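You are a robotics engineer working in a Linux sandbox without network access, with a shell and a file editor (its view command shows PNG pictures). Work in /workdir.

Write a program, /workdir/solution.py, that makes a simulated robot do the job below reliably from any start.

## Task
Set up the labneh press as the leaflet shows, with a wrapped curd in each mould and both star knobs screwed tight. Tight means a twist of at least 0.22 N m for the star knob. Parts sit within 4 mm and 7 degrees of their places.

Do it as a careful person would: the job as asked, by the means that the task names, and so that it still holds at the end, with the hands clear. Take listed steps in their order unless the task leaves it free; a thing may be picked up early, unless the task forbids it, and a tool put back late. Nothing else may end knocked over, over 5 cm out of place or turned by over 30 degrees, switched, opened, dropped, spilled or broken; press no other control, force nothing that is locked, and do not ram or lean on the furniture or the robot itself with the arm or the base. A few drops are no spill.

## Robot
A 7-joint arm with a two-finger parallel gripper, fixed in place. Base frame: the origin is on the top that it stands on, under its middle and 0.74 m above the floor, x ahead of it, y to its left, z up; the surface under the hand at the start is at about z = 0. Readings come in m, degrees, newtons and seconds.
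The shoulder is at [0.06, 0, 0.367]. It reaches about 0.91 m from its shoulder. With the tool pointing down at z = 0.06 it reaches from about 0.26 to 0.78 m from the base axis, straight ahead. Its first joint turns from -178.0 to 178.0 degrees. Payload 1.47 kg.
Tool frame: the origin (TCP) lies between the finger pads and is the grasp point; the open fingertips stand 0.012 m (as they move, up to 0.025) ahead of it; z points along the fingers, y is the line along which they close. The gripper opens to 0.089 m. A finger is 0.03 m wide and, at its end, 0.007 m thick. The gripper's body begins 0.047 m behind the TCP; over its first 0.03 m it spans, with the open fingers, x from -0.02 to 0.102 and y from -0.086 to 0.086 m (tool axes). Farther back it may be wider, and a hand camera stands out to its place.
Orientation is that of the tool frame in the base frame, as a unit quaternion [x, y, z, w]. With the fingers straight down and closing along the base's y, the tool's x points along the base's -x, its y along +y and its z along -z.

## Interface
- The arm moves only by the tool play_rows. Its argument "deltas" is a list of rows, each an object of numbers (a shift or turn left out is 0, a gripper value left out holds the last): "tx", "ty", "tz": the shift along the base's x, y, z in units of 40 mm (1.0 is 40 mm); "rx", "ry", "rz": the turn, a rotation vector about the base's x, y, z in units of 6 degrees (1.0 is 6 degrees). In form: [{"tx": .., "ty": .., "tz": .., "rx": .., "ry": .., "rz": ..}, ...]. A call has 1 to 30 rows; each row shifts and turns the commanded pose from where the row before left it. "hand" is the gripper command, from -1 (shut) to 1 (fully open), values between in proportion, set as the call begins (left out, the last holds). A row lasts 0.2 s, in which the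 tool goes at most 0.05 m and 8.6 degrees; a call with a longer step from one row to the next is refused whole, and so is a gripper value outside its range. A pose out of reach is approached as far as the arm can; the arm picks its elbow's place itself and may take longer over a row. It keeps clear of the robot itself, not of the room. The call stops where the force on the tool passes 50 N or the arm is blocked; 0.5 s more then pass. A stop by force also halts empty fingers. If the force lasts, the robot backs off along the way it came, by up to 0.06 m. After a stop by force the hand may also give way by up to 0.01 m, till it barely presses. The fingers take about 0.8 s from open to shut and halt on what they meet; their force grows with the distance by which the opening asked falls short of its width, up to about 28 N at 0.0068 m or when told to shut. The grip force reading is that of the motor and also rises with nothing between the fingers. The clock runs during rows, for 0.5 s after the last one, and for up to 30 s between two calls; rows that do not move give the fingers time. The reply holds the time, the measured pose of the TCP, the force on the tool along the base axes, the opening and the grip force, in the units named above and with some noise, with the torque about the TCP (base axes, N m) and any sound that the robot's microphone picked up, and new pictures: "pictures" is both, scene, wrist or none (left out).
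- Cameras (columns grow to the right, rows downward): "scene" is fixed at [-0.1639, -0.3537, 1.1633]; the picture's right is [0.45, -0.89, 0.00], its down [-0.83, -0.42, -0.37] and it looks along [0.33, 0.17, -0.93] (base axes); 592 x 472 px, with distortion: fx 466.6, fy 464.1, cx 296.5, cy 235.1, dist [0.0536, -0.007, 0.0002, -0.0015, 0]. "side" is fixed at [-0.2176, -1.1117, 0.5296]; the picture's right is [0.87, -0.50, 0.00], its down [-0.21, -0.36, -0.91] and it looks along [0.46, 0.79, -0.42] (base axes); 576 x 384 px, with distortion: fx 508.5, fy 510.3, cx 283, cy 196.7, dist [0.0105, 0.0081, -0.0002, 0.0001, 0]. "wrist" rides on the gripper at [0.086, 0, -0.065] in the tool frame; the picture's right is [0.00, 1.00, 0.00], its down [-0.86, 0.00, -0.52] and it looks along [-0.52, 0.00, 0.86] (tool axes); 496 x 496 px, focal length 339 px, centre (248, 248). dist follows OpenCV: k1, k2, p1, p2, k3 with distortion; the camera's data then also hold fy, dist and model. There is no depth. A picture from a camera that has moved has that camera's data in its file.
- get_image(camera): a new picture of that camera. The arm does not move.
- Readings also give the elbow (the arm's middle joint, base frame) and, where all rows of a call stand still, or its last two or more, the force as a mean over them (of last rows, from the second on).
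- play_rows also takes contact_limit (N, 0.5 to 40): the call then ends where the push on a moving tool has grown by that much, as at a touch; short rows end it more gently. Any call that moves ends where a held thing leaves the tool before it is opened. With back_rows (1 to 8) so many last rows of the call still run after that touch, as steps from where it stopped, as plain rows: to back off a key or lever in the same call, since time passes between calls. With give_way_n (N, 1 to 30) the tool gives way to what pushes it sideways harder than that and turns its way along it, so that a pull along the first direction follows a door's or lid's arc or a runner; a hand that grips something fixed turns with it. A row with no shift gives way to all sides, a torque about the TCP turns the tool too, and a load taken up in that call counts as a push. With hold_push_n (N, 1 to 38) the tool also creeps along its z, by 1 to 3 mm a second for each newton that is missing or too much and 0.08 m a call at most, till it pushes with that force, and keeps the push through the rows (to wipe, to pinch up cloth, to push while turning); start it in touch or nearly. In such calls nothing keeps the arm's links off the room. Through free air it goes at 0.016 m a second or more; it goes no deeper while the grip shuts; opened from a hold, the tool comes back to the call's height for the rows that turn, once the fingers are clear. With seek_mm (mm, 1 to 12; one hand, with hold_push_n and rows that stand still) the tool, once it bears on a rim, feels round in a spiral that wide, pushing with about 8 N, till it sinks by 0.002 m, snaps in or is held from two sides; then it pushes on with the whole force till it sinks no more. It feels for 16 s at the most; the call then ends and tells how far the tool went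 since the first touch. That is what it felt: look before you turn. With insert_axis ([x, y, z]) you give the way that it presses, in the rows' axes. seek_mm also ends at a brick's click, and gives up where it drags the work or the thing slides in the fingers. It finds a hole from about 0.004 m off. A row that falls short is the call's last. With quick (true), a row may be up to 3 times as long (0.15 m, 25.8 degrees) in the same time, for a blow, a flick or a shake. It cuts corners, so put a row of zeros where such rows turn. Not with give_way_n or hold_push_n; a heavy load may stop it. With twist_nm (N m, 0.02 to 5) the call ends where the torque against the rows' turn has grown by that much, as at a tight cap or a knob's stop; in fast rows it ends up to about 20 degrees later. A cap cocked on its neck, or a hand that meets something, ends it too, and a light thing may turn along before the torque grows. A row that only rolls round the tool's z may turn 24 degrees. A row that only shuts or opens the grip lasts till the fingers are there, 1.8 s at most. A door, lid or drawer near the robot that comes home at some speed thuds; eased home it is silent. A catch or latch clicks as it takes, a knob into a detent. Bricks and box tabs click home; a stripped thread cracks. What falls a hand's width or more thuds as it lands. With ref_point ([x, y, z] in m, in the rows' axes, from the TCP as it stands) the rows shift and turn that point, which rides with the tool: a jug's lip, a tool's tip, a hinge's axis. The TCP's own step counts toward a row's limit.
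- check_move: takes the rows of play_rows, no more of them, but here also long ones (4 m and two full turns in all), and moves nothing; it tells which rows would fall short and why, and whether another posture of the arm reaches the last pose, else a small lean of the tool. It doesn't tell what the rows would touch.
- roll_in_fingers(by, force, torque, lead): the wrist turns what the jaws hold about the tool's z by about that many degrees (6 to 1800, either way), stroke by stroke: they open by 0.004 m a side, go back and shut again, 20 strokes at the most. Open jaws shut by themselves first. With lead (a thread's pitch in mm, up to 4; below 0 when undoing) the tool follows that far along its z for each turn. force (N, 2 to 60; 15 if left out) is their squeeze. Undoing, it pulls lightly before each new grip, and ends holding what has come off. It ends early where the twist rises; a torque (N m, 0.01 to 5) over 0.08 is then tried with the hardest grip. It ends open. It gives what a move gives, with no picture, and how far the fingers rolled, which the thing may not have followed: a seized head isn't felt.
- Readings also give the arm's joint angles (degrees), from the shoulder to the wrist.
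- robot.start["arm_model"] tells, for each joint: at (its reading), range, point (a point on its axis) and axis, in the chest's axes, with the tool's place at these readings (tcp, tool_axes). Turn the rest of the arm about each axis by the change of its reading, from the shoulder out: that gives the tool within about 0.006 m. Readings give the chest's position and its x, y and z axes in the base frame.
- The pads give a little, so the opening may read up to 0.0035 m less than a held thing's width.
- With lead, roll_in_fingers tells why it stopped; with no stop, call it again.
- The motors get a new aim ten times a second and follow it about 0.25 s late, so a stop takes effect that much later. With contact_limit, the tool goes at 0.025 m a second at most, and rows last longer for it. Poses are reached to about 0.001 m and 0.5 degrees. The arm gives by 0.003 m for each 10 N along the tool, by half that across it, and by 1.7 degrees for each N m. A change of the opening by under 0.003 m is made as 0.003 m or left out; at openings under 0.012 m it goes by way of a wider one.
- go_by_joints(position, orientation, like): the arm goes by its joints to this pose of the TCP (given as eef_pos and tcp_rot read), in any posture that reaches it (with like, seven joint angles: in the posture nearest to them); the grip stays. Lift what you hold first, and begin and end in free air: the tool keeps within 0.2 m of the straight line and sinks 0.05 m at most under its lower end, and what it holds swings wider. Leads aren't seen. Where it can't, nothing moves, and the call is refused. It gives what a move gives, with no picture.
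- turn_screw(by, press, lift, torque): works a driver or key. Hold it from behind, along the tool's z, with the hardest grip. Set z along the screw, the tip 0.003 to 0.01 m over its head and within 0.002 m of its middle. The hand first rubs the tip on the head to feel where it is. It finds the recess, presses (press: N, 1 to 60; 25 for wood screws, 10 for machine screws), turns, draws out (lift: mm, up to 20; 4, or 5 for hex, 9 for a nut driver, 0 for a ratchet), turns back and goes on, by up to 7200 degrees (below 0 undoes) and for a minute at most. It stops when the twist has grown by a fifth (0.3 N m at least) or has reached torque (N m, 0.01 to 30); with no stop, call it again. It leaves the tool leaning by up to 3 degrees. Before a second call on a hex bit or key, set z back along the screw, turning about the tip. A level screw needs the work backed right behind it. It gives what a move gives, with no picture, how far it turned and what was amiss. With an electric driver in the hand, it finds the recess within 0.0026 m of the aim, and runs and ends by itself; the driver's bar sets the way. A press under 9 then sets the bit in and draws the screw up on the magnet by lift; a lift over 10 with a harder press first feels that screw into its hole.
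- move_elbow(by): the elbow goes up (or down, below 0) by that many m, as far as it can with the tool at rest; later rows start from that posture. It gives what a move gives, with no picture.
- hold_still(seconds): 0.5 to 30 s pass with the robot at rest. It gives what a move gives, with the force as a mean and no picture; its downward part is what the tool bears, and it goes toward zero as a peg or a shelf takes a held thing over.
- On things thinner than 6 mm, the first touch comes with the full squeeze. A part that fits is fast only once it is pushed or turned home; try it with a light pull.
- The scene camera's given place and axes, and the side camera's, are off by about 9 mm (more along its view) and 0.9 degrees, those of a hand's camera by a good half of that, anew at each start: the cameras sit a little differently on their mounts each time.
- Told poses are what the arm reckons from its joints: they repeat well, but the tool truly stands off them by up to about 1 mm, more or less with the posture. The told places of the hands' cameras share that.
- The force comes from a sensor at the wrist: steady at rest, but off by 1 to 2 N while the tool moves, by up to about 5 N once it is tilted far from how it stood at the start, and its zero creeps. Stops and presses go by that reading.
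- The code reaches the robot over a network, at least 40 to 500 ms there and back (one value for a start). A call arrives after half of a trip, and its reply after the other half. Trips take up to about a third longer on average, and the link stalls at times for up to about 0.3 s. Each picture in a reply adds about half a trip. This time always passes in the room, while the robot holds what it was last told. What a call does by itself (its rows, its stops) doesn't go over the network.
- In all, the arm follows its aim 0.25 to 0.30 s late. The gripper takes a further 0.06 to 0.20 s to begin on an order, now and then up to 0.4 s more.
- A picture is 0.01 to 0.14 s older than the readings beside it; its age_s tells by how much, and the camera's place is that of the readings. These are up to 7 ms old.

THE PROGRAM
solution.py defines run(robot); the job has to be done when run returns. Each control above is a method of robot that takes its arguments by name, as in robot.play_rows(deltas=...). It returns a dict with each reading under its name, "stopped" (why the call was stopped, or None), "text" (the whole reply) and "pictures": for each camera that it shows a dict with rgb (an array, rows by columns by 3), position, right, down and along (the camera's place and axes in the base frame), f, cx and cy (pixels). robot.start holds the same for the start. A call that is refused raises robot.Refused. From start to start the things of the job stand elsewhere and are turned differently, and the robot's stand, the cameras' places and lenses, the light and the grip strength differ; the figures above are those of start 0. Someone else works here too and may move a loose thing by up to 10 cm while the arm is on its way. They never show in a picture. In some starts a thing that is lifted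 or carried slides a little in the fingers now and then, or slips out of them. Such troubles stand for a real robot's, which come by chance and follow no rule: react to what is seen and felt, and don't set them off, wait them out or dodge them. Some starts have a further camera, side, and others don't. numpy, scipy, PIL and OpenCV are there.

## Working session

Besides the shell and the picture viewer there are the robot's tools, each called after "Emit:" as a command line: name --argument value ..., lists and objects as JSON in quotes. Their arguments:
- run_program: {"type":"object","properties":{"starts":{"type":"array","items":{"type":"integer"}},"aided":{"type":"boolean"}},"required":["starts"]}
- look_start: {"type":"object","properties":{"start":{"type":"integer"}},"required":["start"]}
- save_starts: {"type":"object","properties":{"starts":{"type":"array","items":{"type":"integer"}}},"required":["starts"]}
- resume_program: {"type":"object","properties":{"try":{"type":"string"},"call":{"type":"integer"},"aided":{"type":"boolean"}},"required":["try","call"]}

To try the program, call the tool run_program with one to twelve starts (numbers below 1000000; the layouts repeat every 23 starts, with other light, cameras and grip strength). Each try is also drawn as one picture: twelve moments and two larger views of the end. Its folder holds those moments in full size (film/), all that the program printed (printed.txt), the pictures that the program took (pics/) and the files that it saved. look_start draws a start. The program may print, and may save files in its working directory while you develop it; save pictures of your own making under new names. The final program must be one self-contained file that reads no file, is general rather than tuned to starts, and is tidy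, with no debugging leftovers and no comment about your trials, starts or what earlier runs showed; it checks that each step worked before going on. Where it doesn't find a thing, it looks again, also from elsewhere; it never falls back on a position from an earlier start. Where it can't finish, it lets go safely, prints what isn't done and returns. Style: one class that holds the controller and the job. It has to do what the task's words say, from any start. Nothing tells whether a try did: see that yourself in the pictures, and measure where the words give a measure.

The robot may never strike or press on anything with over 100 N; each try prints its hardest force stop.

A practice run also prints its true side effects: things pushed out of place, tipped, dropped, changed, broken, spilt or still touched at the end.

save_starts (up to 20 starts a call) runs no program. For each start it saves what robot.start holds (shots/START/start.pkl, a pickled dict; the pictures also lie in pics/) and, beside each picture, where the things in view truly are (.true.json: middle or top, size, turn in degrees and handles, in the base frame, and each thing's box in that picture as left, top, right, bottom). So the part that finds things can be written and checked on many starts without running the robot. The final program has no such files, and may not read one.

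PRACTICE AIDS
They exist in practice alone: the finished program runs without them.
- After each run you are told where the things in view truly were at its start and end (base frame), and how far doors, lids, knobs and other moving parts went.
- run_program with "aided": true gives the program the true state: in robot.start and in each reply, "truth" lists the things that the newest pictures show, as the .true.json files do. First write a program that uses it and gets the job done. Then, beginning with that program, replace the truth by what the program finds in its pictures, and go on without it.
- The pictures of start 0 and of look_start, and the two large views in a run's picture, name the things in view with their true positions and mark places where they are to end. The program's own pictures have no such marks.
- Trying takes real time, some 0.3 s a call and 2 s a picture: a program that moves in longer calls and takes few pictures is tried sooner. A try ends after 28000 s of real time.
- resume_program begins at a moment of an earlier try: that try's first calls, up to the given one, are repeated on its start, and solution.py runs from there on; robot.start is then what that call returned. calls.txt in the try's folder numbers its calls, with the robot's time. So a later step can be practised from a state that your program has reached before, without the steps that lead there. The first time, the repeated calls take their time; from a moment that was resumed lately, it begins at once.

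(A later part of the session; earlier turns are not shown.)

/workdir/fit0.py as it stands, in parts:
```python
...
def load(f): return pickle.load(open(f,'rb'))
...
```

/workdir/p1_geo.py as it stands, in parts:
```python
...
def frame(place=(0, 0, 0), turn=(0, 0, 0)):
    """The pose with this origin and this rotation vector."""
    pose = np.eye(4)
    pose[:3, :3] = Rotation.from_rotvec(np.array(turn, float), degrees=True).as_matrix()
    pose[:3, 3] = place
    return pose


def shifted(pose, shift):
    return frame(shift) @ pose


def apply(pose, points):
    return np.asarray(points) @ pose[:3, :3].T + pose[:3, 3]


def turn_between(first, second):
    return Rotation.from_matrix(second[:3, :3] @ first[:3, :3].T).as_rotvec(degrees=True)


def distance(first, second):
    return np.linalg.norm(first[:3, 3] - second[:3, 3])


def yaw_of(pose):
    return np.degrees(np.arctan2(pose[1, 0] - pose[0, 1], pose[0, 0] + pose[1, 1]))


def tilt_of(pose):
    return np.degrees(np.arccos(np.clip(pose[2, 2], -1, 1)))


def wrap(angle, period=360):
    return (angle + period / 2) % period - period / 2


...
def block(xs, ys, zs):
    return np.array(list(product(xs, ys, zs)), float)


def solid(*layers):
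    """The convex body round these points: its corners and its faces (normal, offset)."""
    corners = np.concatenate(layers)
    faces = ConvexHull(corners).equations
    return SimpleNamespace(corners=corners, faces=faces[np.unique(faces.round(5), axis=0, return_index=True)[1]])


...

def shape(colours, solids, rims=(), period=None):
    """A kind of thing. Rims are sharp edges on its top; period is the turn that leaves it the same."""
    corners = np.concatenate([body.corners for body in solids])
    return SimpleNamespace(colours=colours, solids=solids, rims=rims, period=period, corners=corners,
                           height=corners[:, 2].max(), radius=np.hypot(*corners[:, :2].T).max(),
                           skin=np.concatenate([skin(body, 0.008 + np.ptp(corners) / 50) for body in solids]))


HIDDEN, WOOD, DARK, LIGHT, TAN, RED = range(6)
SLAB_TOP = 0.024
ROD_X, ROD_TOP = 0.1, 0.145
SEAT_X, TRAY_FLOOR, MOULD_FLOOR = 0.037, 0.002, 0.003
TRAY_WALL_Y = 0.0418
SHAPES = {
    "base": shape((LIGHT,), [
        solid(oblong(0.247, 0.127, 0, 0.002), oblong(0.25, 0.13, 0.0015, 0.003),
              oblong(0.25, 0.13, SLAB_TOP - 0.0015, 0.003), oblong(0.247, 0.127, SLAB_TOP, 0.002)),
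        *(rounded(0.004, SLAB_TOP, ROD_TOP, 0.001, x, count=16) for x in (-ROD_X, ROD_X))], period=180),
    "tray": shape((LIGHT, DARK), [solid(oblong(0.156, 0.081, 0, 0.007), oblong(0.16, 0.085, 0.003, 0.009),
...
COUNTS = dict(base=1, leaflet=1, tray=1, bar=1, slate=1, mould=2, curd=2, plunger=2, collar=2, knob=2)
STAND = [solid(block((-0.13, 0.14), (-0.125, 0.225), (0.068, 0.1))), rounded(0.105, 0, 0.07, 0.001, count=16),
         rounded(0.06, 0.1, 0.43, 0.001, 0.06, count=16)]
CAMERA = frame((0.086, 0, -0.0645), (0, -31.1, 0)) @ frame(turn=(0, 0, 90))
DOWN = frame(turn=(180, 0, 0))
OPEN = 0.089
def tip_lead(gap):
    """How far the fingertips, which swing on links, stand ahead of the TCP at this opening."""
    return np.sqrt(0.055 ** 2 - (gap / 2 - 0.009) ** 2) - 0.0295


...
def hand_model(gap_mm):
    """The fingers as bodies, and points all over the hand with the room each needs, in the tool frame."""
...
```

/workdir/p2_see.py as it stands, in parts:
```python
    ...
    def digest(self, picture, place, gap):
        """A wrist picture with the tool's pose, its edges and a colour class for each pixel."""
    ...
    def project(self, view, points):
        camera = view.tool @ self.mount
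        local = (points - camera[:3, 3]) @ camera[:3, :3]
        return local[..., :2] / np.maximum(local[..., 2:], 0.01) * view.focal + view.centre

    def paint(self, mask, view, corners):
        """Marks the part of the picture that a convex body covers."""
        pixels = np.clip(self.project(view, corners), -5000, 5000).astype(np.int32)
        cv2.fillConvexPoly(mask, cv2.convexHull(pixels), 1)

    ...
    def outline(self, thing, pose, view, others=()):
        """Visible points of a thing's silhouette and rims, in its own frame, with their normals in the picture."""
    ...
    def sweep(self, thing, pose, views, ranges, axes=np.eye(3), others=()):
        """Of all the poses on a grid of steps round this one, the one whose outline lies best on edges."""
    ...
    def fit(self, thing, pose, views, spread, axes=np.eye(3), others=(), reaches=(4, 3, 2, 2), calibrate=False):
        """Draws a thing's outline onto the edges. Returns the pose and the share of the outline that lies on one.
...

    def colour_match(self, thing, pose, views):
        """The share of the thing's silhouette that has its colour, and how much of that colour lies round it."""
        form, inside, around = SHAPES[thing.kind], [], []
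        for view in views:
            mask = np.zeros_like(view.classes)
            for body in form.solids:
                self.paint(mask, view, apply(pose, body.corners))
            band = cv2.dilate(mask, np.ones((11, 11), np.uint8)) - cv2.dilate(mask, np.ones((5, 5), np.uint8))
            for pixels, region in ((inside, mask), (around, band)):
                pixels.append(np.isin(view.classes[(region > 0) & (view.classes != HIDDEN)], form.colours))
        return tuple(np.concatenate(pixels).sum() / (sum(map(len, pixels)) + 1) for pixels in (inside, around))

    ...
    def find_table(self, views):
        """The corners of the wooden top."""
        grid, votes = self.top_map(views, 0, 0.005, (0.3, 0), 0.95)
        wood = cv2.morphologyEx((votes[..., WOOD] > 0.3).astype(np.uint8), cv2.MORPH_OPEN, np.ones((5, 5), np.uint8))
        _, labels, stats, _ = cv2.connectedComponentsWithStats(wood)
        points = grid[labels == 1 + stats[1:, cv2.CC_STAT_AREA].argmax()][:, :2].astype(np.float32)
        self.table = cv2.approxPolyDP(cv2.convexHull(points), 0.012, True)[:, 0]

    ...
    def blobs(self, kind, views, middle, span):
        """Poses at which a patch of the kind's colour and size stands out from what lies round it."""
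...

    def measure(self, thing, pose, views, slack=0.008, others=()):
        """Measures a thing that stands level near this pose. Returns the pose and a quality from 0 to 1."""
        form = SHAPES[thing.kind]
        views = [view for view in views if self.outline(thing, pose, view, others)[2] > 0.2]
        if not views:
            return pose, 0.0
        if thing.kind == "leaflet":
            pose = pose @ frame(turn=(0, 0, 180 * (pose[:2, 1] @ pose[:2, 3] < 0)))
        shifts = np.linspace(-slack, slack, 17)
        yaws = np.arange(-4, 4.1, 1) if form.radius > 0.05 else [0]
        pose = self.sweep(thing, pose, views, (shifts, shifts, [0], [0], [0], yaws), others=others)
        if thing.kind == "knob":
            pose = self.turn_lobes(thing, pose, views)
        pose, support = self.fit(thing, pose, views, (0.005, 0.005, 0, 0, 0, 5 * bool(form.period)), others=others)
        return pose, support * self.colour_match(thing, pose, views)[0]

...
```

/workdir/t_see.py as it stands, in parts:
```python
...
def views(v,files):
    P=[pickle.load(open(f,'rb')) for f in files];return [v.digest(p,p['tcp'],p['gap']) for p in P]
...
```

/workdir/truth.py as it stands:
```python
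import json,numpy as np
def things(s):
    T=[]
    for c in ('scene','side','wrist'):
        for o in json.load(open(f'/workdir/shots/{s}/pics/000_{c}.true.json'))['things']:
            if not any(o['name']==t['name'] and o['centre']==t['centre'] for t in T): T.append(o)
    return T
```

View /tmp/m.png

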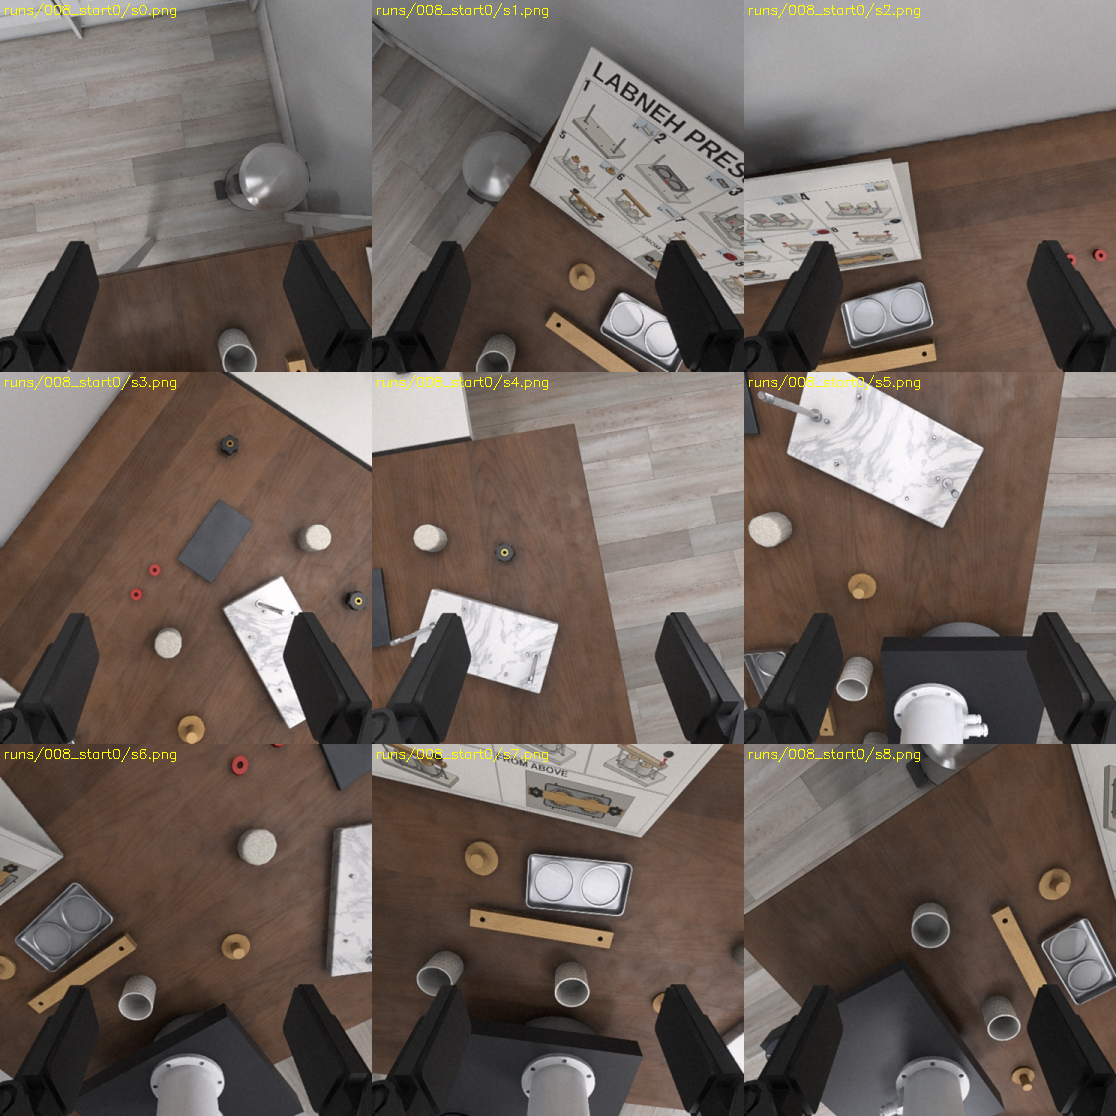

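```bash
cd /workdir && python3 -c "
from truth import things
import numpy as np
for s in range(23):
    T=things(s);b=[o for o in T if 'base' in o['name']][0];l=[o for o in T if 'leaflet' in o['name']]
    c=np.array(b['centre'][:2])-[.06,0];u=np.array([np.cos(np.radians(b['yaw'])),np.sin(np.radians(b['yaw']))])
    rods=[(round(np.hypot(*(c+k*.1*u)),2),round(np.degrees(np.arctan2(*(c+k*.1*u)[::-1])))) for k in (-1,1)]
    w=''
    if l:
        l=l[0];n=np.array([-np.sin(np.radians(l['yaw'])),np.cos(np.radians(l['yaw']))]);d=(np.array(l['centre'][:2])-[.06,0])@n
        w=(l['centre'][:2],l['yaw'],round(abs(d)+.0965,3),'rod-wall',[round(abs(d)+.0965-(c+k*.1*u)@n*np.sign(d),2) for k in (-1,1)])
    print(s,[(float(a),b_) for a,b_ in rods],*[str(x).replace('np.float64','') for x in w])
"; python3 -c "
import pickle
s=pickle.load(open('/workdir/shots/0/start.pkl','rb'));print(s['arm_model']['range']);print([k for k in s])"
```

```text
0 [(0.37, -94), (0.49, -72)] [0.572, 0.153] -92.0 0.603 rod-wall [(0.62), (0.43)]
1 [(0.17, -36), (0.32, -69)] [0.565, 0.362] -92.0 0.589 rod-wall [(0.45), (0.46)]
2 [(0.18, -92), (0.35, -67)]
3 [(0.23, 55), (0.21, 1)]
4 [(0.39, -64), (0.28, -94)]
5 [(0.32, -71), (0.29, -109)]
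6 [(0.29, 7), (0.49, 1)]
7 [(0.42, -3), (0.59, -15)]
8 [(0.25, -88), (0.33, -50)]
9 [(0.28, 60), (0.24, 15)]
10 [(0.25, -100), (0.25, -53)]
11 [(0.29, 4), (0.39, 34)]
12 [(0.52, -82), (0.33, -92)]
13 [(0.23, -89), (0.37, -61)] [0.559, 0.249] -90.0 0.596 rod-wall [(0.59), (0.42)]
14 [(0.46, -31), (0.51, -8)] [0.849, 0.062] -138.0 0.578 rod-wall [(0.13), (0.19)]
15 [(0.35, -64), (0.54, -73)]
16 [(0.2, -105), (0.24, -52)] [0.569, 0.364] -92.0 0.592 rod-wall [(0.64), (0.44)]
17 [(0.39, -79), (0.19, -75)] [0.579, 0.212] -90.0 0.615 rod-wall [(0.54), (0.56)]
18 [(0.49, -89), (0.31, -77)]
19 [(0.31, -21), (0.51, -17)]
20 [(0.42, -79), (0.23, -68)]
21 [(0.34, -104), (0.36, -71)]
22 [(0.35, -64), (0.53, -76)]
[[-175.0, 175.0], [-116.0, 118.0], [-175.0, 175.0], [-3.0, 181.0], [-175.0, 175.0], [-95.0, 178.0], [-175.0, 175.0]]
['stopped', 'text', 'clock', 'eef_pos', 'tcp_rot', 'force', 'torque', 'finger_gap', 'grip_force', 'joint angles', 'elbow', 'chest position', 'chest axes', 'pictures', 'arm_model']
```

```bash
cd /workdir && cat >> p1_geo.py <<'EOF'

SHOULDER = np.array([0.06, 0, 0.367])
ROOM = 0.015


def from_polar(key):
    """The tool's pose for: radius and bearing from the first joint, height, spin, sideways and inward lean."""
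    radius, bearing, z, spin, side, inward = key
    return (frame((SHOULDER[0], 0, 0), (0, 0, bearing)) @ frame((radius, 0, z), (side, inward, 0))
            @ frame(turn=(0, 0, spin)) @ DOWN)


def to_polar(pose):
    x, y, z = pose[:3, 3]
    bearing = np.degrees(np.arctan2(y, x - SHOULDER[0]))
    local = frame(turn=(0, 0, -bearing)) @ pose @ DOWN
    hinge = np.cross((0, 0, 1), local[:3, 2])
    lean = hinge * tilt_of(local) / (np.linalg.norm(hinge) + 1e-12)
    return np.array([np.hypot(x - SHOULDER[0], y), bearing, z, yaw_of(frame(turn=-lean) @ local), *lean[:2]])


def line(start, end, step, turn_step=6.0):
    """Poses along the straight way from one pose to another, without the first."""
    turn = turn_between(start, end)
    count = int(max(distance(start, end) / step, np.linalg.norm(turn) / turn_step)) + 1
    return [frame(start[:3, 3] + (end - start)[:3, 3] * share, turn * share) @ shifted(start, -start[:3, 3])
            for share in np.arange(1, count + 1) / count]


def arc(first, second, step=0.035, turn_step=7.0):
    """Poses along the way round the first joint from one polar key to another, without the first."""
    change = second - first
    length = np.linalg.norm([change[0], change[2], np.radians(change[1]) * max(first[0], second[0])])
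    turn = max(abs(change[1] + change[3]), abs(change[1]), abs(change[3])) + np.hypot(*change[4:])
    count = int(max(length / step, turn / turn_step)) + 1
    return [from_polar(first + change * share) for share in np.arange(1, count + 1) / count]


def wrist_of(tool):
    """Where the sixth joint lies, offset from the tool's axis toward the shoulder."""
    place = apply(tool, (0, 0, -0.247))
    inward = SHOULDER - place
    inward -= tool[:3, 2] * (inward @ tool[:3, 2])
    return place + 0.076 * inward / np.linalg.norm(inward)


def grip(width, opening, tip, yaws, spots=((0, 0),)):
    """A way to hold a kind of thing: its width there, the opening to come with, and the fingertips' height."""
    return SimpleNamespace(width=width, opening=opening, tip=tip, yaws=yaws, spots=spots)


ALL_ROUND = range(0, 360, 15)
GRIPS = {
    "tray": grip(0.001, 0.015, 0.004, (0, 180), ((0, TRAY_WALL_Y), (0, -TRAY_WALL_Y))),
    "mould": grip(0.058, 0.078, 0.03, ALL_ROUND),
    "curd": grip(0.0485, 0.068, 0.024, ALL_ROUND),
    "plunger": grip(0.02, 0.044, 0.016, ALL_ROUND),
    "bar": grip(0.03, 0.05, 0.003, (0, 180)),
    "collar": grip(0.022, 0.04, 0.0015, ALL_ROUND),
    "knob": grip(0.0326, 0.052, 0.006, range(0, 360, 60)),
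}

SURVEY = ([(0.485, bearing, 0.4, 0, 0, -36) for bearing in (80, 35, -10, -55, -100)]
          + [(0.33, bearing, 0.33, 0, 0, -10) for bearing in (-90, -35, 10, 60)])


class Trouble(Exception):
    """A step did not go as it should."""


class LabnehPress:
    """The controller and the job."""

    def __init__(self, robot):
        self.robot = robot
        self.mount = CAMERA.copy()
        self.wood_tone = np.array([0.26, 0.23, 4.5])
        self.things, self.room, self.held = [], [], None
        self.read(robot.start)

EOF
cat > p3_move.py <<'EOF'
    # ------------------------------------------------------------------ moving

    def read(self, reply):
        self.reply, self.gap = reply, reply["finger_gap"]
        self.tool = frame(reply["eef_pos"], Rotation.from_quat(reply["tcp_rot"]).as_rotvec(degrees=True))
        return reply

    def play(self, rows, **options):
        return self.read(self.robot.play_rows(deltas=rows, **options))

    def rows(self, poses):
        """The rows that lead from where the tool is through these poses."""
        steps = [np.r_[(after - before)[:3, 3] / 0.04, turn_between(before, after) / 6]
                 for before, after in zip([self.tool, *poses], poses)]
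        return [dict(zip(("tx", "ty", "tz", "rx", "ry", "rz"), step.tolist())) for step in steps]

    def follow(self, poses, **options):
        """Goes through the poses and comes to rest. Returns why it was stopped, if it was."""
        for first in range(0, len(poses), 27):
            stopped = self.play(self.rows(poses[first:first + 27]) + [{}] * 3, **options)["stopped"]
            if stopped:
                return stopped
        return None

    def move(self, pose, step=0.02, **options):
        return self.follow(line(self.tool, pose, step), **options)

    def set_gap(self, gap):
        self.play([{}], hand=float(np.clip(2 * gap / OPEN - 1, -1, 1)))

    def look(self):
        reply = self.play([{}], pictures="wrist")
        return self.digest(reply["pictures"]["wrist"], self.tool[:3, 3], self.gap)

    def clearance(self, tool, gap, load=None, skip=()):
        """The least room between the room's things and the hand at this pose, with its load."""
        hand = hand_model(round(gap * 1000))
        points, needs = [apply(tool, hand.points), [wrist_of(tool)]], [hand.room, [0.065]]
        if load:
            points.append(apply(tool @ load.in_hand, SHAPES[load.kind].skin))
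            needs.append(np.zeros(len(points[-1])))
        points, needs = np.concatenate(points), np.concatenate(needs)
        bodies = [(thing.pose, body) for thing in self.things if thing is not self.held and thing not in skip
                  for body in SHAPES[thing.kind].solids] + [(np.eye(4), body) for body in STAND + self.room]
        least = 0.05
        for pose, body in bodies:
            corners = apply(pose, body.corners)
            near = np.maximum(corners.min(0) - points, points - corners.max(0)).max(1) - needs < least
            if near.any():
                beyond = (points[near] - pose[:3, 3]) @ pose[:3, :3] @ body.faces[:, :3].T + body.faces[:, 3]
                least = min(least, (beyond.max(1) - needs[near]).min())
        return least

    def lowest(self, tool, gap, load=None):
        """The height of the lowest point of the hand and its load."""
        low = apply(tool, hand_model(round(gap * 1000)).points)[:, 2].min()
        return min(low, apply(tool @ load.in_hand, SHAPES[load.kind].corners)[:, 2].min()) if load else low

    def route(self, goal):
        """The lowest clear way to a pose, round the first joint, or None."""
        start, end = to_polar(self.tool), to_polar(goal)
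        start[3] = wrap(start[3] + self.reply["joint angles"][6]) - self.reply["joint angles"][6]
        room = min(ROOM, *(self.clearance(pose, self.gap, self.held) - 0.002 for pose in (self.tool, goal)))
        ways = [[start, end]] if distance(self.tool, goal) < 0.06 else []
        for floor in np.arange(0.07, 0.33, 0.035):
            tops = []
            for key in (start, end):
                top = key.copy()
                top[2] += max(0.0, floor - self.lowest(from_polar(key), self.gap, self.held))
                tops.append(top)
            inner = [np.r_[np.clip(top[0], 0.24, 0.62), top[1:]] for top in tops]
            ways += [[start, *inner, end], [start, tops[0], *inner, tops[1], end]]
        for keys in ways:
            poses = [pose for first, second in zip(keys, keys[1:]) if abs(second - first).max() > 1e-6
                     for pose in arc(first, second)] or [goal]
            ends = [self.tool, *poses]
            if all(self.clearance(pose, self.gap, self.held) > room
                   for before, after in zip(ends, poses) for pose in line(before, after, 0.02)):
                return poses
        return None

    def reaches(self, poses, further=()):
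        """Whether the arm can follow a way and then go straight on through some more poses."""
        poses = poses[::-(len(poses) // 26 + 1)][::-1] + list(further)
        return "would fall short" not in self.robot.check_move(deltas=self.rows(poses))

    def travel(self, goal, further=()):
        """Goes to a pose if there is a clear way and the further poses can be reached from it."""
        poses = self.route(goal)
        if not poses or not self.reaches(poses, further):
            return False
        stopped = self.follow(poses)
        if stopped:
            raise Trouble(f"the arm was stopped on its way: {stopped}")
        return True

    def eye_pose(self, target, reach, spin, inward=0.0):
        """The tool's pose from which the camera looks at a point from this far."""
        pose = from_polar((0, to_polar(frame(target))[1], 0, spin, 0, inward))
        return shifted(pose, target - apply(pose @ self.mount, (0, 0, reach)))

EOF
cat > dev.py <<'EOF'


import pickle, time, traceback
np.set_printoptions(precision=4, suppress=True, linewidth=170)
LOG = open('log.txt', 'w')
def log(*a):
    print(*a, file=LOG, flush=True)
NAMES = dict(base='base', leaflet='leaflet', tray='tray', bar='bar', slate='slate', mould='mould', curd='curd', plunger='plunger', collar='collar', knob='knob')
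class Spy:
    def __init__(s, robot):
        s.r = robot; s.n = 0; s.start = robot.start; s.Refused = robot.Refused
    def __getattr__(s, name):
        f = getattr(s.r, name)
        def g(**k):
            s.n += 1
            r = f(**k)
            o = {a: b for a, b in k.items() if a != 'deltas'}
            if name == 'check_move':
                if 'would fall short' in r: log(f'  #{s.n} check', str(r['would fall short'])[:200])
            else:
                extra = {a: b for a, b in r.items() if a not in ('text', 'clock', 'eef_pos', 'tcp_rot', 'force', 'torque', 'finger_gap', 'grip_force', 'joint angles', 'elbow', 'chest position', 'chest axes', 'pictures', 'truth') and b}
                log(f"  #{s.n} t{r['clock']:.0f} {name[:4]}{len(k.get('deltas', []))}", o or '', r['eef_pos'], 'F', r['force'], 'g', r['finger_gap'], r['grip_force'], 'q', [round(x) for x in r['joint angles']], extra or '')
            return r
        return g
class Dev(LabnehPress):
    nview = 0; truth = []
    def look(s):
        v = super().look(); s.nview += 1; v.n = s.nview
        p = dict(s.reply['pictures']['wrist']); p.update(tcp=s.tool[:3, 3], gap=s.gap, mount=s.mount, truth=s.reply.get('truth'), things=[(t.kind, t.pose) for t in s.things], held=(s.held.kind, s.held.in_hand) if s.held else None)
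        pickle.dump(p, open(f'v{v.n:03d}.pkl', 'wb')); log('view', v.n)
        s.truth = s.reply.get('truth') or []
        return v
    def note(s, what, thing, pose=None, views=(), q=None):
        pose = thing.pose if pose is None else pose
        c = apply(pose, (0, 0, SHAPES[thing.kind].height / 2)); e = ''
        T = s.truth['things'] if isinstance(s.truth, dict) else s.truth
        T = [o for o in T if thing.kind in o['name']]
        if T:
            o = min(T, key=lambda o: np.linalg.norm(c - o['centre'])); e = f"err {((c - o['centre']) * 1000).round(1)} true tilt {o['tilt']} yaw {o['yaw']}"
        log(what, thing.kind, pose[:3, 3], f'yaw {yaw_of(pose):.1f} tilt {tilt_of(pose):.1f}', '' if q is None else f'q {q:.2f}', e)
        for v in views[-1:]:
            im = np.ascontiguousarray(v.image.clip(0, 255).astype(np.uint8)[..., ::-1])
            pts = s.outline(thing, pose, v)[0]
            for x, y in s.project(v, apply(pose, pts))[::2]:
                if 0 <= x < 495 and 0 <= y < 495: im[int(round(y)), int(round(x))] = (0, 255, 0)
            cv2.imwrite(f'o{v.n:03d}_{what}_{thing.kind}.jpg', im)
EOF
cat > build.sh <<'EOF'
#!/bin/bash
# usage: build.sh [extra files appended after the final program]
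cd /workdir
cat p1_geo.py p2_see.py p3_move.py p4_job.py "$@" > solution.py && python3 -m py_compile solution.py
EOF
chmod +x build.sh
python3 - <<'EOF'
exec(open('/workdir/p1_geo.py').read().split('class Trouble')[0])
for k in [(.4,30,.2,50,10,-20),(.2,-90,.1,-170,0,0),(.7,0,.1,0,0,-36)]:
    print(to_polar(from_polar(k)).round(3), from_polar(k)[:3,2].round(2), from_polar(k)[:3,0].round(2), wrist_of(from_polar(k)).round(3))
print(len(hand_model(89).points), {k:len(v.skin) for k,v in SHAPES.items()})
EOF
```

```text
[  0.4  30.    0.2  50.   10.  -20. ] [ 0.21  0.32 -0.92] [0.14 0.93 0.35] [0.287 0.096 0.404]
[ 2.0e-01 -9.0e+01  1.0e-01 -1.7e+02  0.0e+00  0.0e+00] [ 0.  0. -1.] [-0.17  0.98  0.  ] [ 0.06  -0.124  0.347]
[  0.7   0.    0.1  -0.   -0.  -36. ] [ 0.59 -0.   -0.81] [0.81 0.   0.59] [0.553 0.    0.255]
2156 {'base': 586, 'tray': 334, 'mould': 238, 'curd': 210, 'plunger': 154, 'bar': 204, 'collar': 44, 'knob': 258, 'slate': 270, 'leaflet': 3846}
```

```bash
cd /workdir && python3 - <<'EOF'
s=open('p2_see.py').read()
a=s.index('    def measure(self, thing, pose, views')
s=s[:a]+'''    def neighbours(self, thing):
        """The things that may hide part of this one."""
        if self.held:
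            self.held.pose = self.tool @ self.held.in_hand
        return [other for other in self.things if other is not thing and other.kind not in ("leaflet", "slate")
                and distance(other.pose, thing.pose) < 0.08 + SHAPES[other.kind].radius + SHAPES[thing.kind].radius]

    def measure(self, thing, views, slack=0.008):
        """Measures a thing that is near its believed pose. Returns the pose and a quality from 0 to 1."""
        form, pose, others = SHAPES[thing.kind], thing.pose, self.neighbours(thing)
        views = [view for view in views if self.outline(thing, pose, view, others)[2] > 0.12]
        if not views:
            return pose, 0.0
        shifts = np.linspace(-slack, slack, 17)
        yaws = np.arange(-4, 4.1, 1) if form.radius > 0.05 else [0]
        pose = self.sweep(thing, pose, views, (shifts, shifts, [0], [0], [0], yaws), others=others)
        if thing.kind == "knob":
            pose = self.turn_lobes(thing, pose, views)
        pose, support = self.fit(thing, pose, views, (0.005, 0.005, 0, 0, 0, 5 * bool(form.period)), others=others)
        inside, around = self.colour_match(thing, pose, views, others)
        return pose, support * inside * (1 - around * (not thing.placed))

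    def turn_lobes(self, thing, pose, views):
        """The knob turned about its axis till its lobes cover what is dark."""
        poses = [pose @ frame(turn=(0, 0, yaw)) for yaw in range(-30, 30, 5)]
        return max(poses, key=lambda turned: self.colour_match(thing, turned, views)[0])

    def detect(self, kinds, views, middle=(0.3, 0), span=0.9, slack=0.008):
        """Things of these kinds that the views show standing on the table, the surest first."""
        found = []
        for kind in kinds:
            for pose in self.blobs(kind, views, middle, span):
                if kind == "leaflet" and pose[:2, 1] @ pose[:2, 3] < 0:
                    pose = pose @ frame(turn=(0, 0, 180))
                thing = SimpleNamespace(kind=kind, pose=pose, placed=False)
                if not self.overlaps(thing):
                    thing.pose, thing.quality = self.measure(thing, views, 0.024 if kind == "leaflet" else slack)
                    found.append(thing)
        return sorted(found, key=lambda thing: -thing.quality)

    def overlaps(self, thing):
        """Whether a thing would stand where a known one does."""
        def covers(first, second):
            footprint = cv2.convexHull(apply(first.pose, SHAPES[first.kind].corners)[:, :2].astype(np.float32))
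            return cv2.pointPolygonTest(footprint, tuple(map(float, second.pose[:2, 3])), False) > 0
        return any(covers(thing, other) or covers(other, thing) for other in self.things
                   if other is not thing and ("slate" in (thing.kind, other.kind)) == (thing.kind == other.kind == "slate"))

    def all_of(self, kind):
        return [thing for thing in self.things if thing.kind == kind]

    def take_stock(self, kinds, views, **where):
        """Adds what the views show of these kinds to the known things."""
        for thing in self.detect([kind for kind in kinds if len(self.all_of(kind)) < COUNTS[kind]], views, **where):
            if thing.quality > 0.2 and len(self.all_of(thing.kind)) < COUNTS[thing.kind] and not self.overlaps(thing):
                self.things.append(thing)

'''
s=s.replace('''    def colour_match(self, thing, pose, views):''','''    def colour_match(self, thing, pose, views, others=()):''')
s=s.replace('''            mask = np.zeros_like(view.classes)
            for body in form.solids:
                self.paint(mask, view, apply(pose, body.corners))
            band''','''            mask, hidden = np.zeros_like(view.classes), (view.classes == HIDDEN).astype(np.uint8)
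            for body in form.solids:
                self.paint(mask, view, apply(pose, body.corners))
            for other in others:
                if other.pose[2, 3] > pose[2, 3] + 0.001:
                    for body in SHAPES[other.kind].solids:
                        self.paint(hidden, view, apply(other.pose, body.corners))
            band''')
s=s.replace("(region > 0) & (view.classes != HIDDEN)]","(region > 0) & (hidden == 0)]")
s=s.replace('''        return any(covers(thing, other) or covers(other, thing) for other in self.things
                   if other is not thing and ("slate" in (thing.kind, other.kind)) == (thing.kind == other.kind == "slate"))''','''        return any(covers(thing, other) or covers(other, thing) for other in self.things
                   if {thing.kind, other.kind} != {"slate", "curd"})''')
open('p2_see.py','w').write(s)
s=open('p1_geo.py').read()
s=s.replace('''def shape(colours''','''class Thing:
    """One thing in the room."""

    def __init__(self, kind, pose):
        self.kind, self.pose, self.placed = kind, pose, False


def shape(colours''') if False else s
open('p1_geo.py','w').write(s)
EOF
cat > p4_job.py <<'EOF'
    # ------------------------------------------------------------------ the survey

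    def scan(self, poses):
        """Pictures from those of these poses that can be reached."""
        return [self.look() for pose in poses if self.travel(pose)]

    def survey(self):
        """Looks over the table, calibrates the camera on the press base and finds the things."""
        self.travel(from_polar((0.38, to_polar(self.tool)[1], 0.36, 0, 0, 0)))
        views = self.scan(map(from_polar, SURVEY))
        self.find_table(views)
        self.take_stock(("leaflet", "base"), views, slack=0.016)
        if not (self.all_of("leaflet") and self.all_of("base")):
            raise Trouble("the press base or the leaflet is not to be seen")
        self.base = self.all_of("base")[0]
        self.find_walls()
        close = self.calibrate(views)
        for thing in self.things:
            thing.pose = self.measure(thing, close if thing is self.base else views)[0]
        self.take_stock(COUNTS, views + close)

    def find_walls(self):
        """Keeps the hand from the wall behind the leaflet and from what stands beside the table."""
        middle, size, yaw = cv2.minAreaRect(self.table)
        for quarter in range(4):
            side = frame((*middle, 0), (0, 0, yaw + 90 * quarter))
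            wall = side[:2, 0] @ self.all_of("leaflet")[0].pose[:2, 1] > 0.7
            edge = size[quarter % 2] / 2 + (0 if wall else 0.05)
            self.room.append(solid(apply(side, block((edge, edge + 1), (-2, 2), (-0.1, 2 if wall else 0.15)))))

    def calibrate(self, views):
        """Fits the camera's place on the hand to pictures of the press base from all round."""
        middle = apply(self.base.pose, (0, 0, SLAB_TOP))
        stands = ((0, -30), (-55, 0), (-125, -8), (-90, -20), (0, 0), (55, 0), (125, -8), (90, -20))
        close = self.scan(self.eye_pose(middle, 0.33, spin, inward) for spin, inward in stands)
        level = (0.005, 0.005, 0, 0, 0, 3)
        self.base.pose = self.fit(self.base, self.base.pose, views + close, level, reaches=(12, 9, 6, 4), calibrate=True)[0]
        self.base.pose, support = self.fit(self.base, self.base.pose, close, level, calibrate=True)
        if len(close) < 3 or support < 0.5:
            raise Trouble("the camera could not be calibrated on the press base")
        return close

    # ------------------------------------------------------------------ picking up

    @staticmethod
    def strain(tool):
        """How awkward a pose is for the arm."""
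        key = to_polar(tool)
        if np.linalg.norm(wrist_of(tool) - SHOULDER) > 0.645 or abs(key[3]) > 160:
            return np.inf
        return abs(key[3]) / 90 + np.hypot(*key[4:]) / 10

    @staticmethod
    def grasps(kind):
        """The tool's poses that hold a thing, in the thing's frame, each with whether it is straight."""
        way = GRIPS[kind]
        for spot, yaw, lean in product(way.spots, way.yaws, (0, -12, 12, -24, 24, -36, 36)):
            heel = 0.011 * np.clip(lean / 24, -1, 1)
            tip = way.tip + (0.015 - abs(heel)) * np.sin(np.radians(abs(lean)))
            yield (frame((*spot, tip), (0, 0, yaw)) @ DOWN @ frame(turn=(0, lean, 0))
                   @ frame((heel, 0, -tip_lead(way.width)))), lean == 0

    def approach(self, thing):
        """Brings the open hand over a thing. Returns the grasp and whether it is straight."""
        way, back, options = GRIPS[thing.kind], frame((0, 0, -0.06)), []
        for grasp, straight in self.grasps(thing.kind):
            tool = thing.pose @ grasp
            cost = self.strain(tool) + 3 * (not straight)
            if cost < np.inf and self.lowest(tool, way.width) > 0.001:
                options.append((cost, tool, grasp, straight))
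        ranked = []
        for cost, tool, grasp, straight in sorted(options, key=lambda option: option[0]):
            room = min(self.clearance(pose, way.opening, skip=[thing]) for pose in (tool, tool @ back))
            if room > 0.002:
                ranked.append((cost - 100 * min(room, 0.02), tool, grasp, straight))
        for _, tool, grasp, straight in sorted(ranked, key=lambda option: option[0]):
            if self.travel(tool @ back, [tool]):
                return grasp, straight
        raise Trouble(f"the {thing.kind} is out of reach")

    def pick(self, thing):
        """Takes a thing. Returns whether it is held straight."""
        way = GRIPS[thing.kind]
        self.set_gap(max(way.opening, 0.06))
        for _ in range(4):
            grasp, straight = self.approach(thing)
            before, view = thing.pose, self.look()
            thing.pose, quality = self.measure(thing, [view], 0.012)
            self.note("hover", thing, views=[view], q=quality)
            if quality < 0.3:
                raise Trouble(f"the {thing.kind} is not where it was")
            if distance(before, thing.pose) < 0.008 and np.linalg.norm(turn_between(before, thing.pose)) < 12:
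                break
        tool = thing.pose @ grasp
        self.set_gap(way.opening)
        self.move(tool @ frame((0, 0, -0.045)))
        if self.move(tool, 0.005, contact_limit=6):
            raise Trouble(f"the fingers met something at the {thing.kind}")
        thing.in_hand = np.linalg.inv(self.tool) @ thing.pose
        self.set_gap(way.width - 0.004 if thing.kind == "curd" else 0)
        self.play([{}] * 2)
        if not -0.005 < self.gap - way.width < 0.002:
            raise Trouble(f"the {thing.kind} is not in the fingers")
        thing.in_hand[1, 3] = np.linalg.inv(grasp)[1, 3]
        self.held = thing
        self.check_hold(self.look())
        self.move(tool @ frame((0, 0, -0.05)), 0.012)
        return straight

    def check_hold(self, view):
        """Measures how the held thing lies in the fingers."""
        thing = self.held
        pose = view.tool @ thing.in_hand
        pose, support = self.fit(thing, pose, [view], (0.002, 0, 0.002, 0, 2, 0), view.tool[:3, :3], self.neighbours(thing))
        self.note("held", thing, pose, [view], support)
        log("   in hand change", ((np.linalg.inv(view.tool) @ pose - thing.in_hand)[:3, 3] * 1000).round(2),
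            (turn_between(view.tool @ thing.in_hand, pose) @ view.tool[:3, :3]).round(2))

    # ------------------------------------------------------------------ putting down

    def carry(self, goal, rise, period):
        """Brings the held thing over its goal. Returns the turn about the goal's axis that was chosen."""
        thing, ranked = self.held, []
        for yaw in range(0, 360, period):
            turn = frame(turn=(0, 0, yaw))
            tool = goal @ turn @ np.linalg.inv(thing.in_hand)
            room = min(self.clearance(shifted(tool, (0, 0, z)), gap) for z in (0, rise / 2, rise)
                       for gap in (self.gap, self.gap + 0.012))
            if room > 0.0005 and self.strain(tool) < np.inf:
                ranked.append((self.strain(tool) - 100 * min(room, 0.02), tool, turn))
        for _, tool, turn in sorted(ranked, key=lambda option: option[0]):
            if self.travel(shifted(tool, (0, 0, rise + 0.02)), [tool]):
                return turn
        raise Trouble(f"the place of the {thing.kind} is out of reach")

    def place(self, host, seat, rise, short=0.0):
        thing = self.held
        seat = seat @ self.carry(shifted(host.pose @ seat, (0, 0, short)), rise - short,
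                                 180 if SHAPES[thing.kind].period == 180 else 15)
        view = self.look()
        self.check_hold(view)
        before = host.pose
        host.pose, support = self.fit(host, host.pose, [view], (0.001, 0.001, 0, 0, 0, 0.3 * bool(SHAPES[host.kind].period)),
                                      others=self.neighbours(host))
        self.note("host", host, views=[view], q=support)
        log("   host change", ((host.pose - before)[:3, 3] * 1000).round(2))
        tool = host.pose @ seat @ np.linalg.inv(thing.in_hand)
        self.move(shifted(tool, (0, 0, rise + 0.004)))
        log("   aim error", ((self.tool - shifted(tool, (0, 0, rise + 0.004)))[:3, 3] * 1000).round(2), turn_between(tool, self.tool))
        stopped = self.move(shifted(tool, (0, 0, short or -0.004)), 0.003, contact_limit=5)
        log("   contact", stopped, ((self.tool - tool)[:3, 3] * 1000).round(2))
        thing.pose = host.pose @ seat
        if thing.kind == "knob":
            return
        self.set_gap(self.gap + 0.014)
        self.held, thing.placed = None, True
        self.move(shifted(self.tool, (0, 0, rise + 0.03)))
        view = self.look()
        before = thing.pose
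        thing.pose, quality = self.measure(thing, [view], 0.004)
        self.note("placed", thing, views=[view], q=quality)
        log("   placed change", ((thing.pose - before)[:3, 3] * 1000).round(2))

    def fetch(self, kind):
        thing = min((thing for thing in self.all_of(kind) if not thing.placed), key=lambda thing: distance(thing.pose, self.base.pose))
        self.pick(thing)
        return thing

    def run(self):
        self.survey()
        log("mount", (np.linalg.inv(CAMERA) @ self.mount)[:3, 3] * 1000, turn_between(CAMERA, self.mount))
        for thing in self.things:
            self.note("found", thing, q=thing.quality)
        tray = self.fetch("tray")
        self.place(self.base, frame((0, 0, SLAB_TOP)), 0.016)
        moulds = []
        for x in (-SEAT_X, SEAT_X):
            moulds.append(self.fetch("mould"))
            self.place(tray, frame((x, 0, TRAY_FLOOR)), 0.02)
        for mould in moulds:
            self.fetch("curd")
            self.place(mould, frame((0, 0, MOULD_FLOOR)), 0.053, 0.031)
        for mould in moulds:
            self.fetch("plunger")
            self.place(mould, frame((0, 0, MOULD_FLOOR + 0.04)), 0.013)
        self.fetch("bar")
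        self.place(self.base, frame((0, 0, 0.103)), ROD_TOP - 0.103)
        for x in (-ROD_X, ROD_X):
            self.fetch("collar")
            self.place(self.base, frame((x, 0, 0.121)), ROD_TOP - 0.121)
        self.fetch("knob")
        self.place(self.base, frame((ROD_X, 0, ROD_TOP)), 0)


def run(robot):
    LabnehPress(robot).run()
EOF
cat > devrun.py <<'EOF'
def run(robot):
    job = Dev(Spy(robot))
    try:
        job.run()
    except Exception:
        log(traceback.format_exc()); print(traceback.format_exc()[-300:])
    pickle.dump({k: v for k, v in job.__dict__.items() if k not in ('robot', 'reply')}, open('state.pkl', 'wb'))
EOF
grep -n "thing not in skip" p3_move.py; sed -i 's/thing is not self.held and thing not in skip/not any(thing is other for other in (self.held, *skip))/' p3_move.py
./build.sh dev.py devrun.py && echo ok
```

```text
43:        bodies = [(thing.pose, body) for thing in self.things if thing is not self.held and thing not in skip
ok
```

Emit:
run_program --starts '[19]' --aided true

```text
start 19: the program ran to its end; ended at 318 s after 179 calls; force stops 0; side effects: press follower1 is still touched; picture: runs/009_start19/film.png
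truly, at the start (base frame, m): press base middle [0.445, -0.13, 0.072], turned -12.0 degrees; whey tray middle [0.258, 0.036, 0.01], turned 6.0 degrees; press bar middle [0.294, 0.263, 0.009], turned -88.0 degrees; cheese mould middle [0.099, 0.348, 0.028], turned 17.0 degrees; wrapped curd middle [0.101, -0.412, 0.02], turned 157.0 degrees; wooden plunger middle [0.388, 0.277, 0.017], turned -83.0 degrees; thrust collar middle [0.231, -0.551, 0.005], turned -43.0 degrees; cheese mould middle [0.46, 0.047, 0.028], turned 177.0 degrees; wrapped curd middle [0.355, -0.437, 0.02], turned -162.0 degrees; wooden plunger middle [0.169, 0.229, 0.017], turned 73.0 degrees; thrust collar middle [0.103, -0.34, 0.005], turned -107.0 degrees; star knob middle [0.449, -0.363, 0.011], turned -4.0 degrees; star knob middle [0.184, -0.21, 0.011], turned 163.0 degrees; slate board middle [0.35, -0.315, 0.004], turned -90.0 degrees
truly, at the end (base frame, m): press base middle [0.445, -0.13, 0.072], turned -12.0 degrees; whey tray middle [0.445, -0.13, 0.034], turned -12.0 degrees; press bar middle [0.294, 0.263, 0.009], turned -88.0 degrees; cheese mould middle [0.482, -0.137, 0.056], turned -131.0 degrees; wrapped curd middle [0.482, -0.135, 0.053], turned -126.0 degrees; wooden plunger middle [0.407, -0.122, 0.089], turned -140.0 degrees; thrust collar middle [0.231, -0.551, 0.005], turned -43.0 degrees; cheese mould middle [0.408, -0.122, 0.056], turned 149.0 degrees; wrapped curd middle [0.407, -0.12, 0.052], turned -115.0 degrees; wooden plunger middle [0.17, 0.229, 0.066], turned 73.0 degrees; thrust collar middle [0.103, -0.34, 0.005], turned -107.0 degrees; star knob middle [0.449, -0.363, 0.011], turned -4.0 degrees; star knob middle [0.184, -0.21, 0.011], turned 163.0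 degrees; press leaflet middle [0.555, 0.36, 0.133], turned -85.0 degrees
   180 if SHAPES[thing.kind].period == 180 else 15)
                             ^^^^^^^^^^^^^^^^^^^^^^^^^^^^^^^^^^^^^^^^^^^^^^^^
  File "solution.py", line 762, in carry
    raise Trouble(f"the place of the {thing.kind} is out of reach")
<run_path>.Trouble: the place of the plunger is out of reach
```

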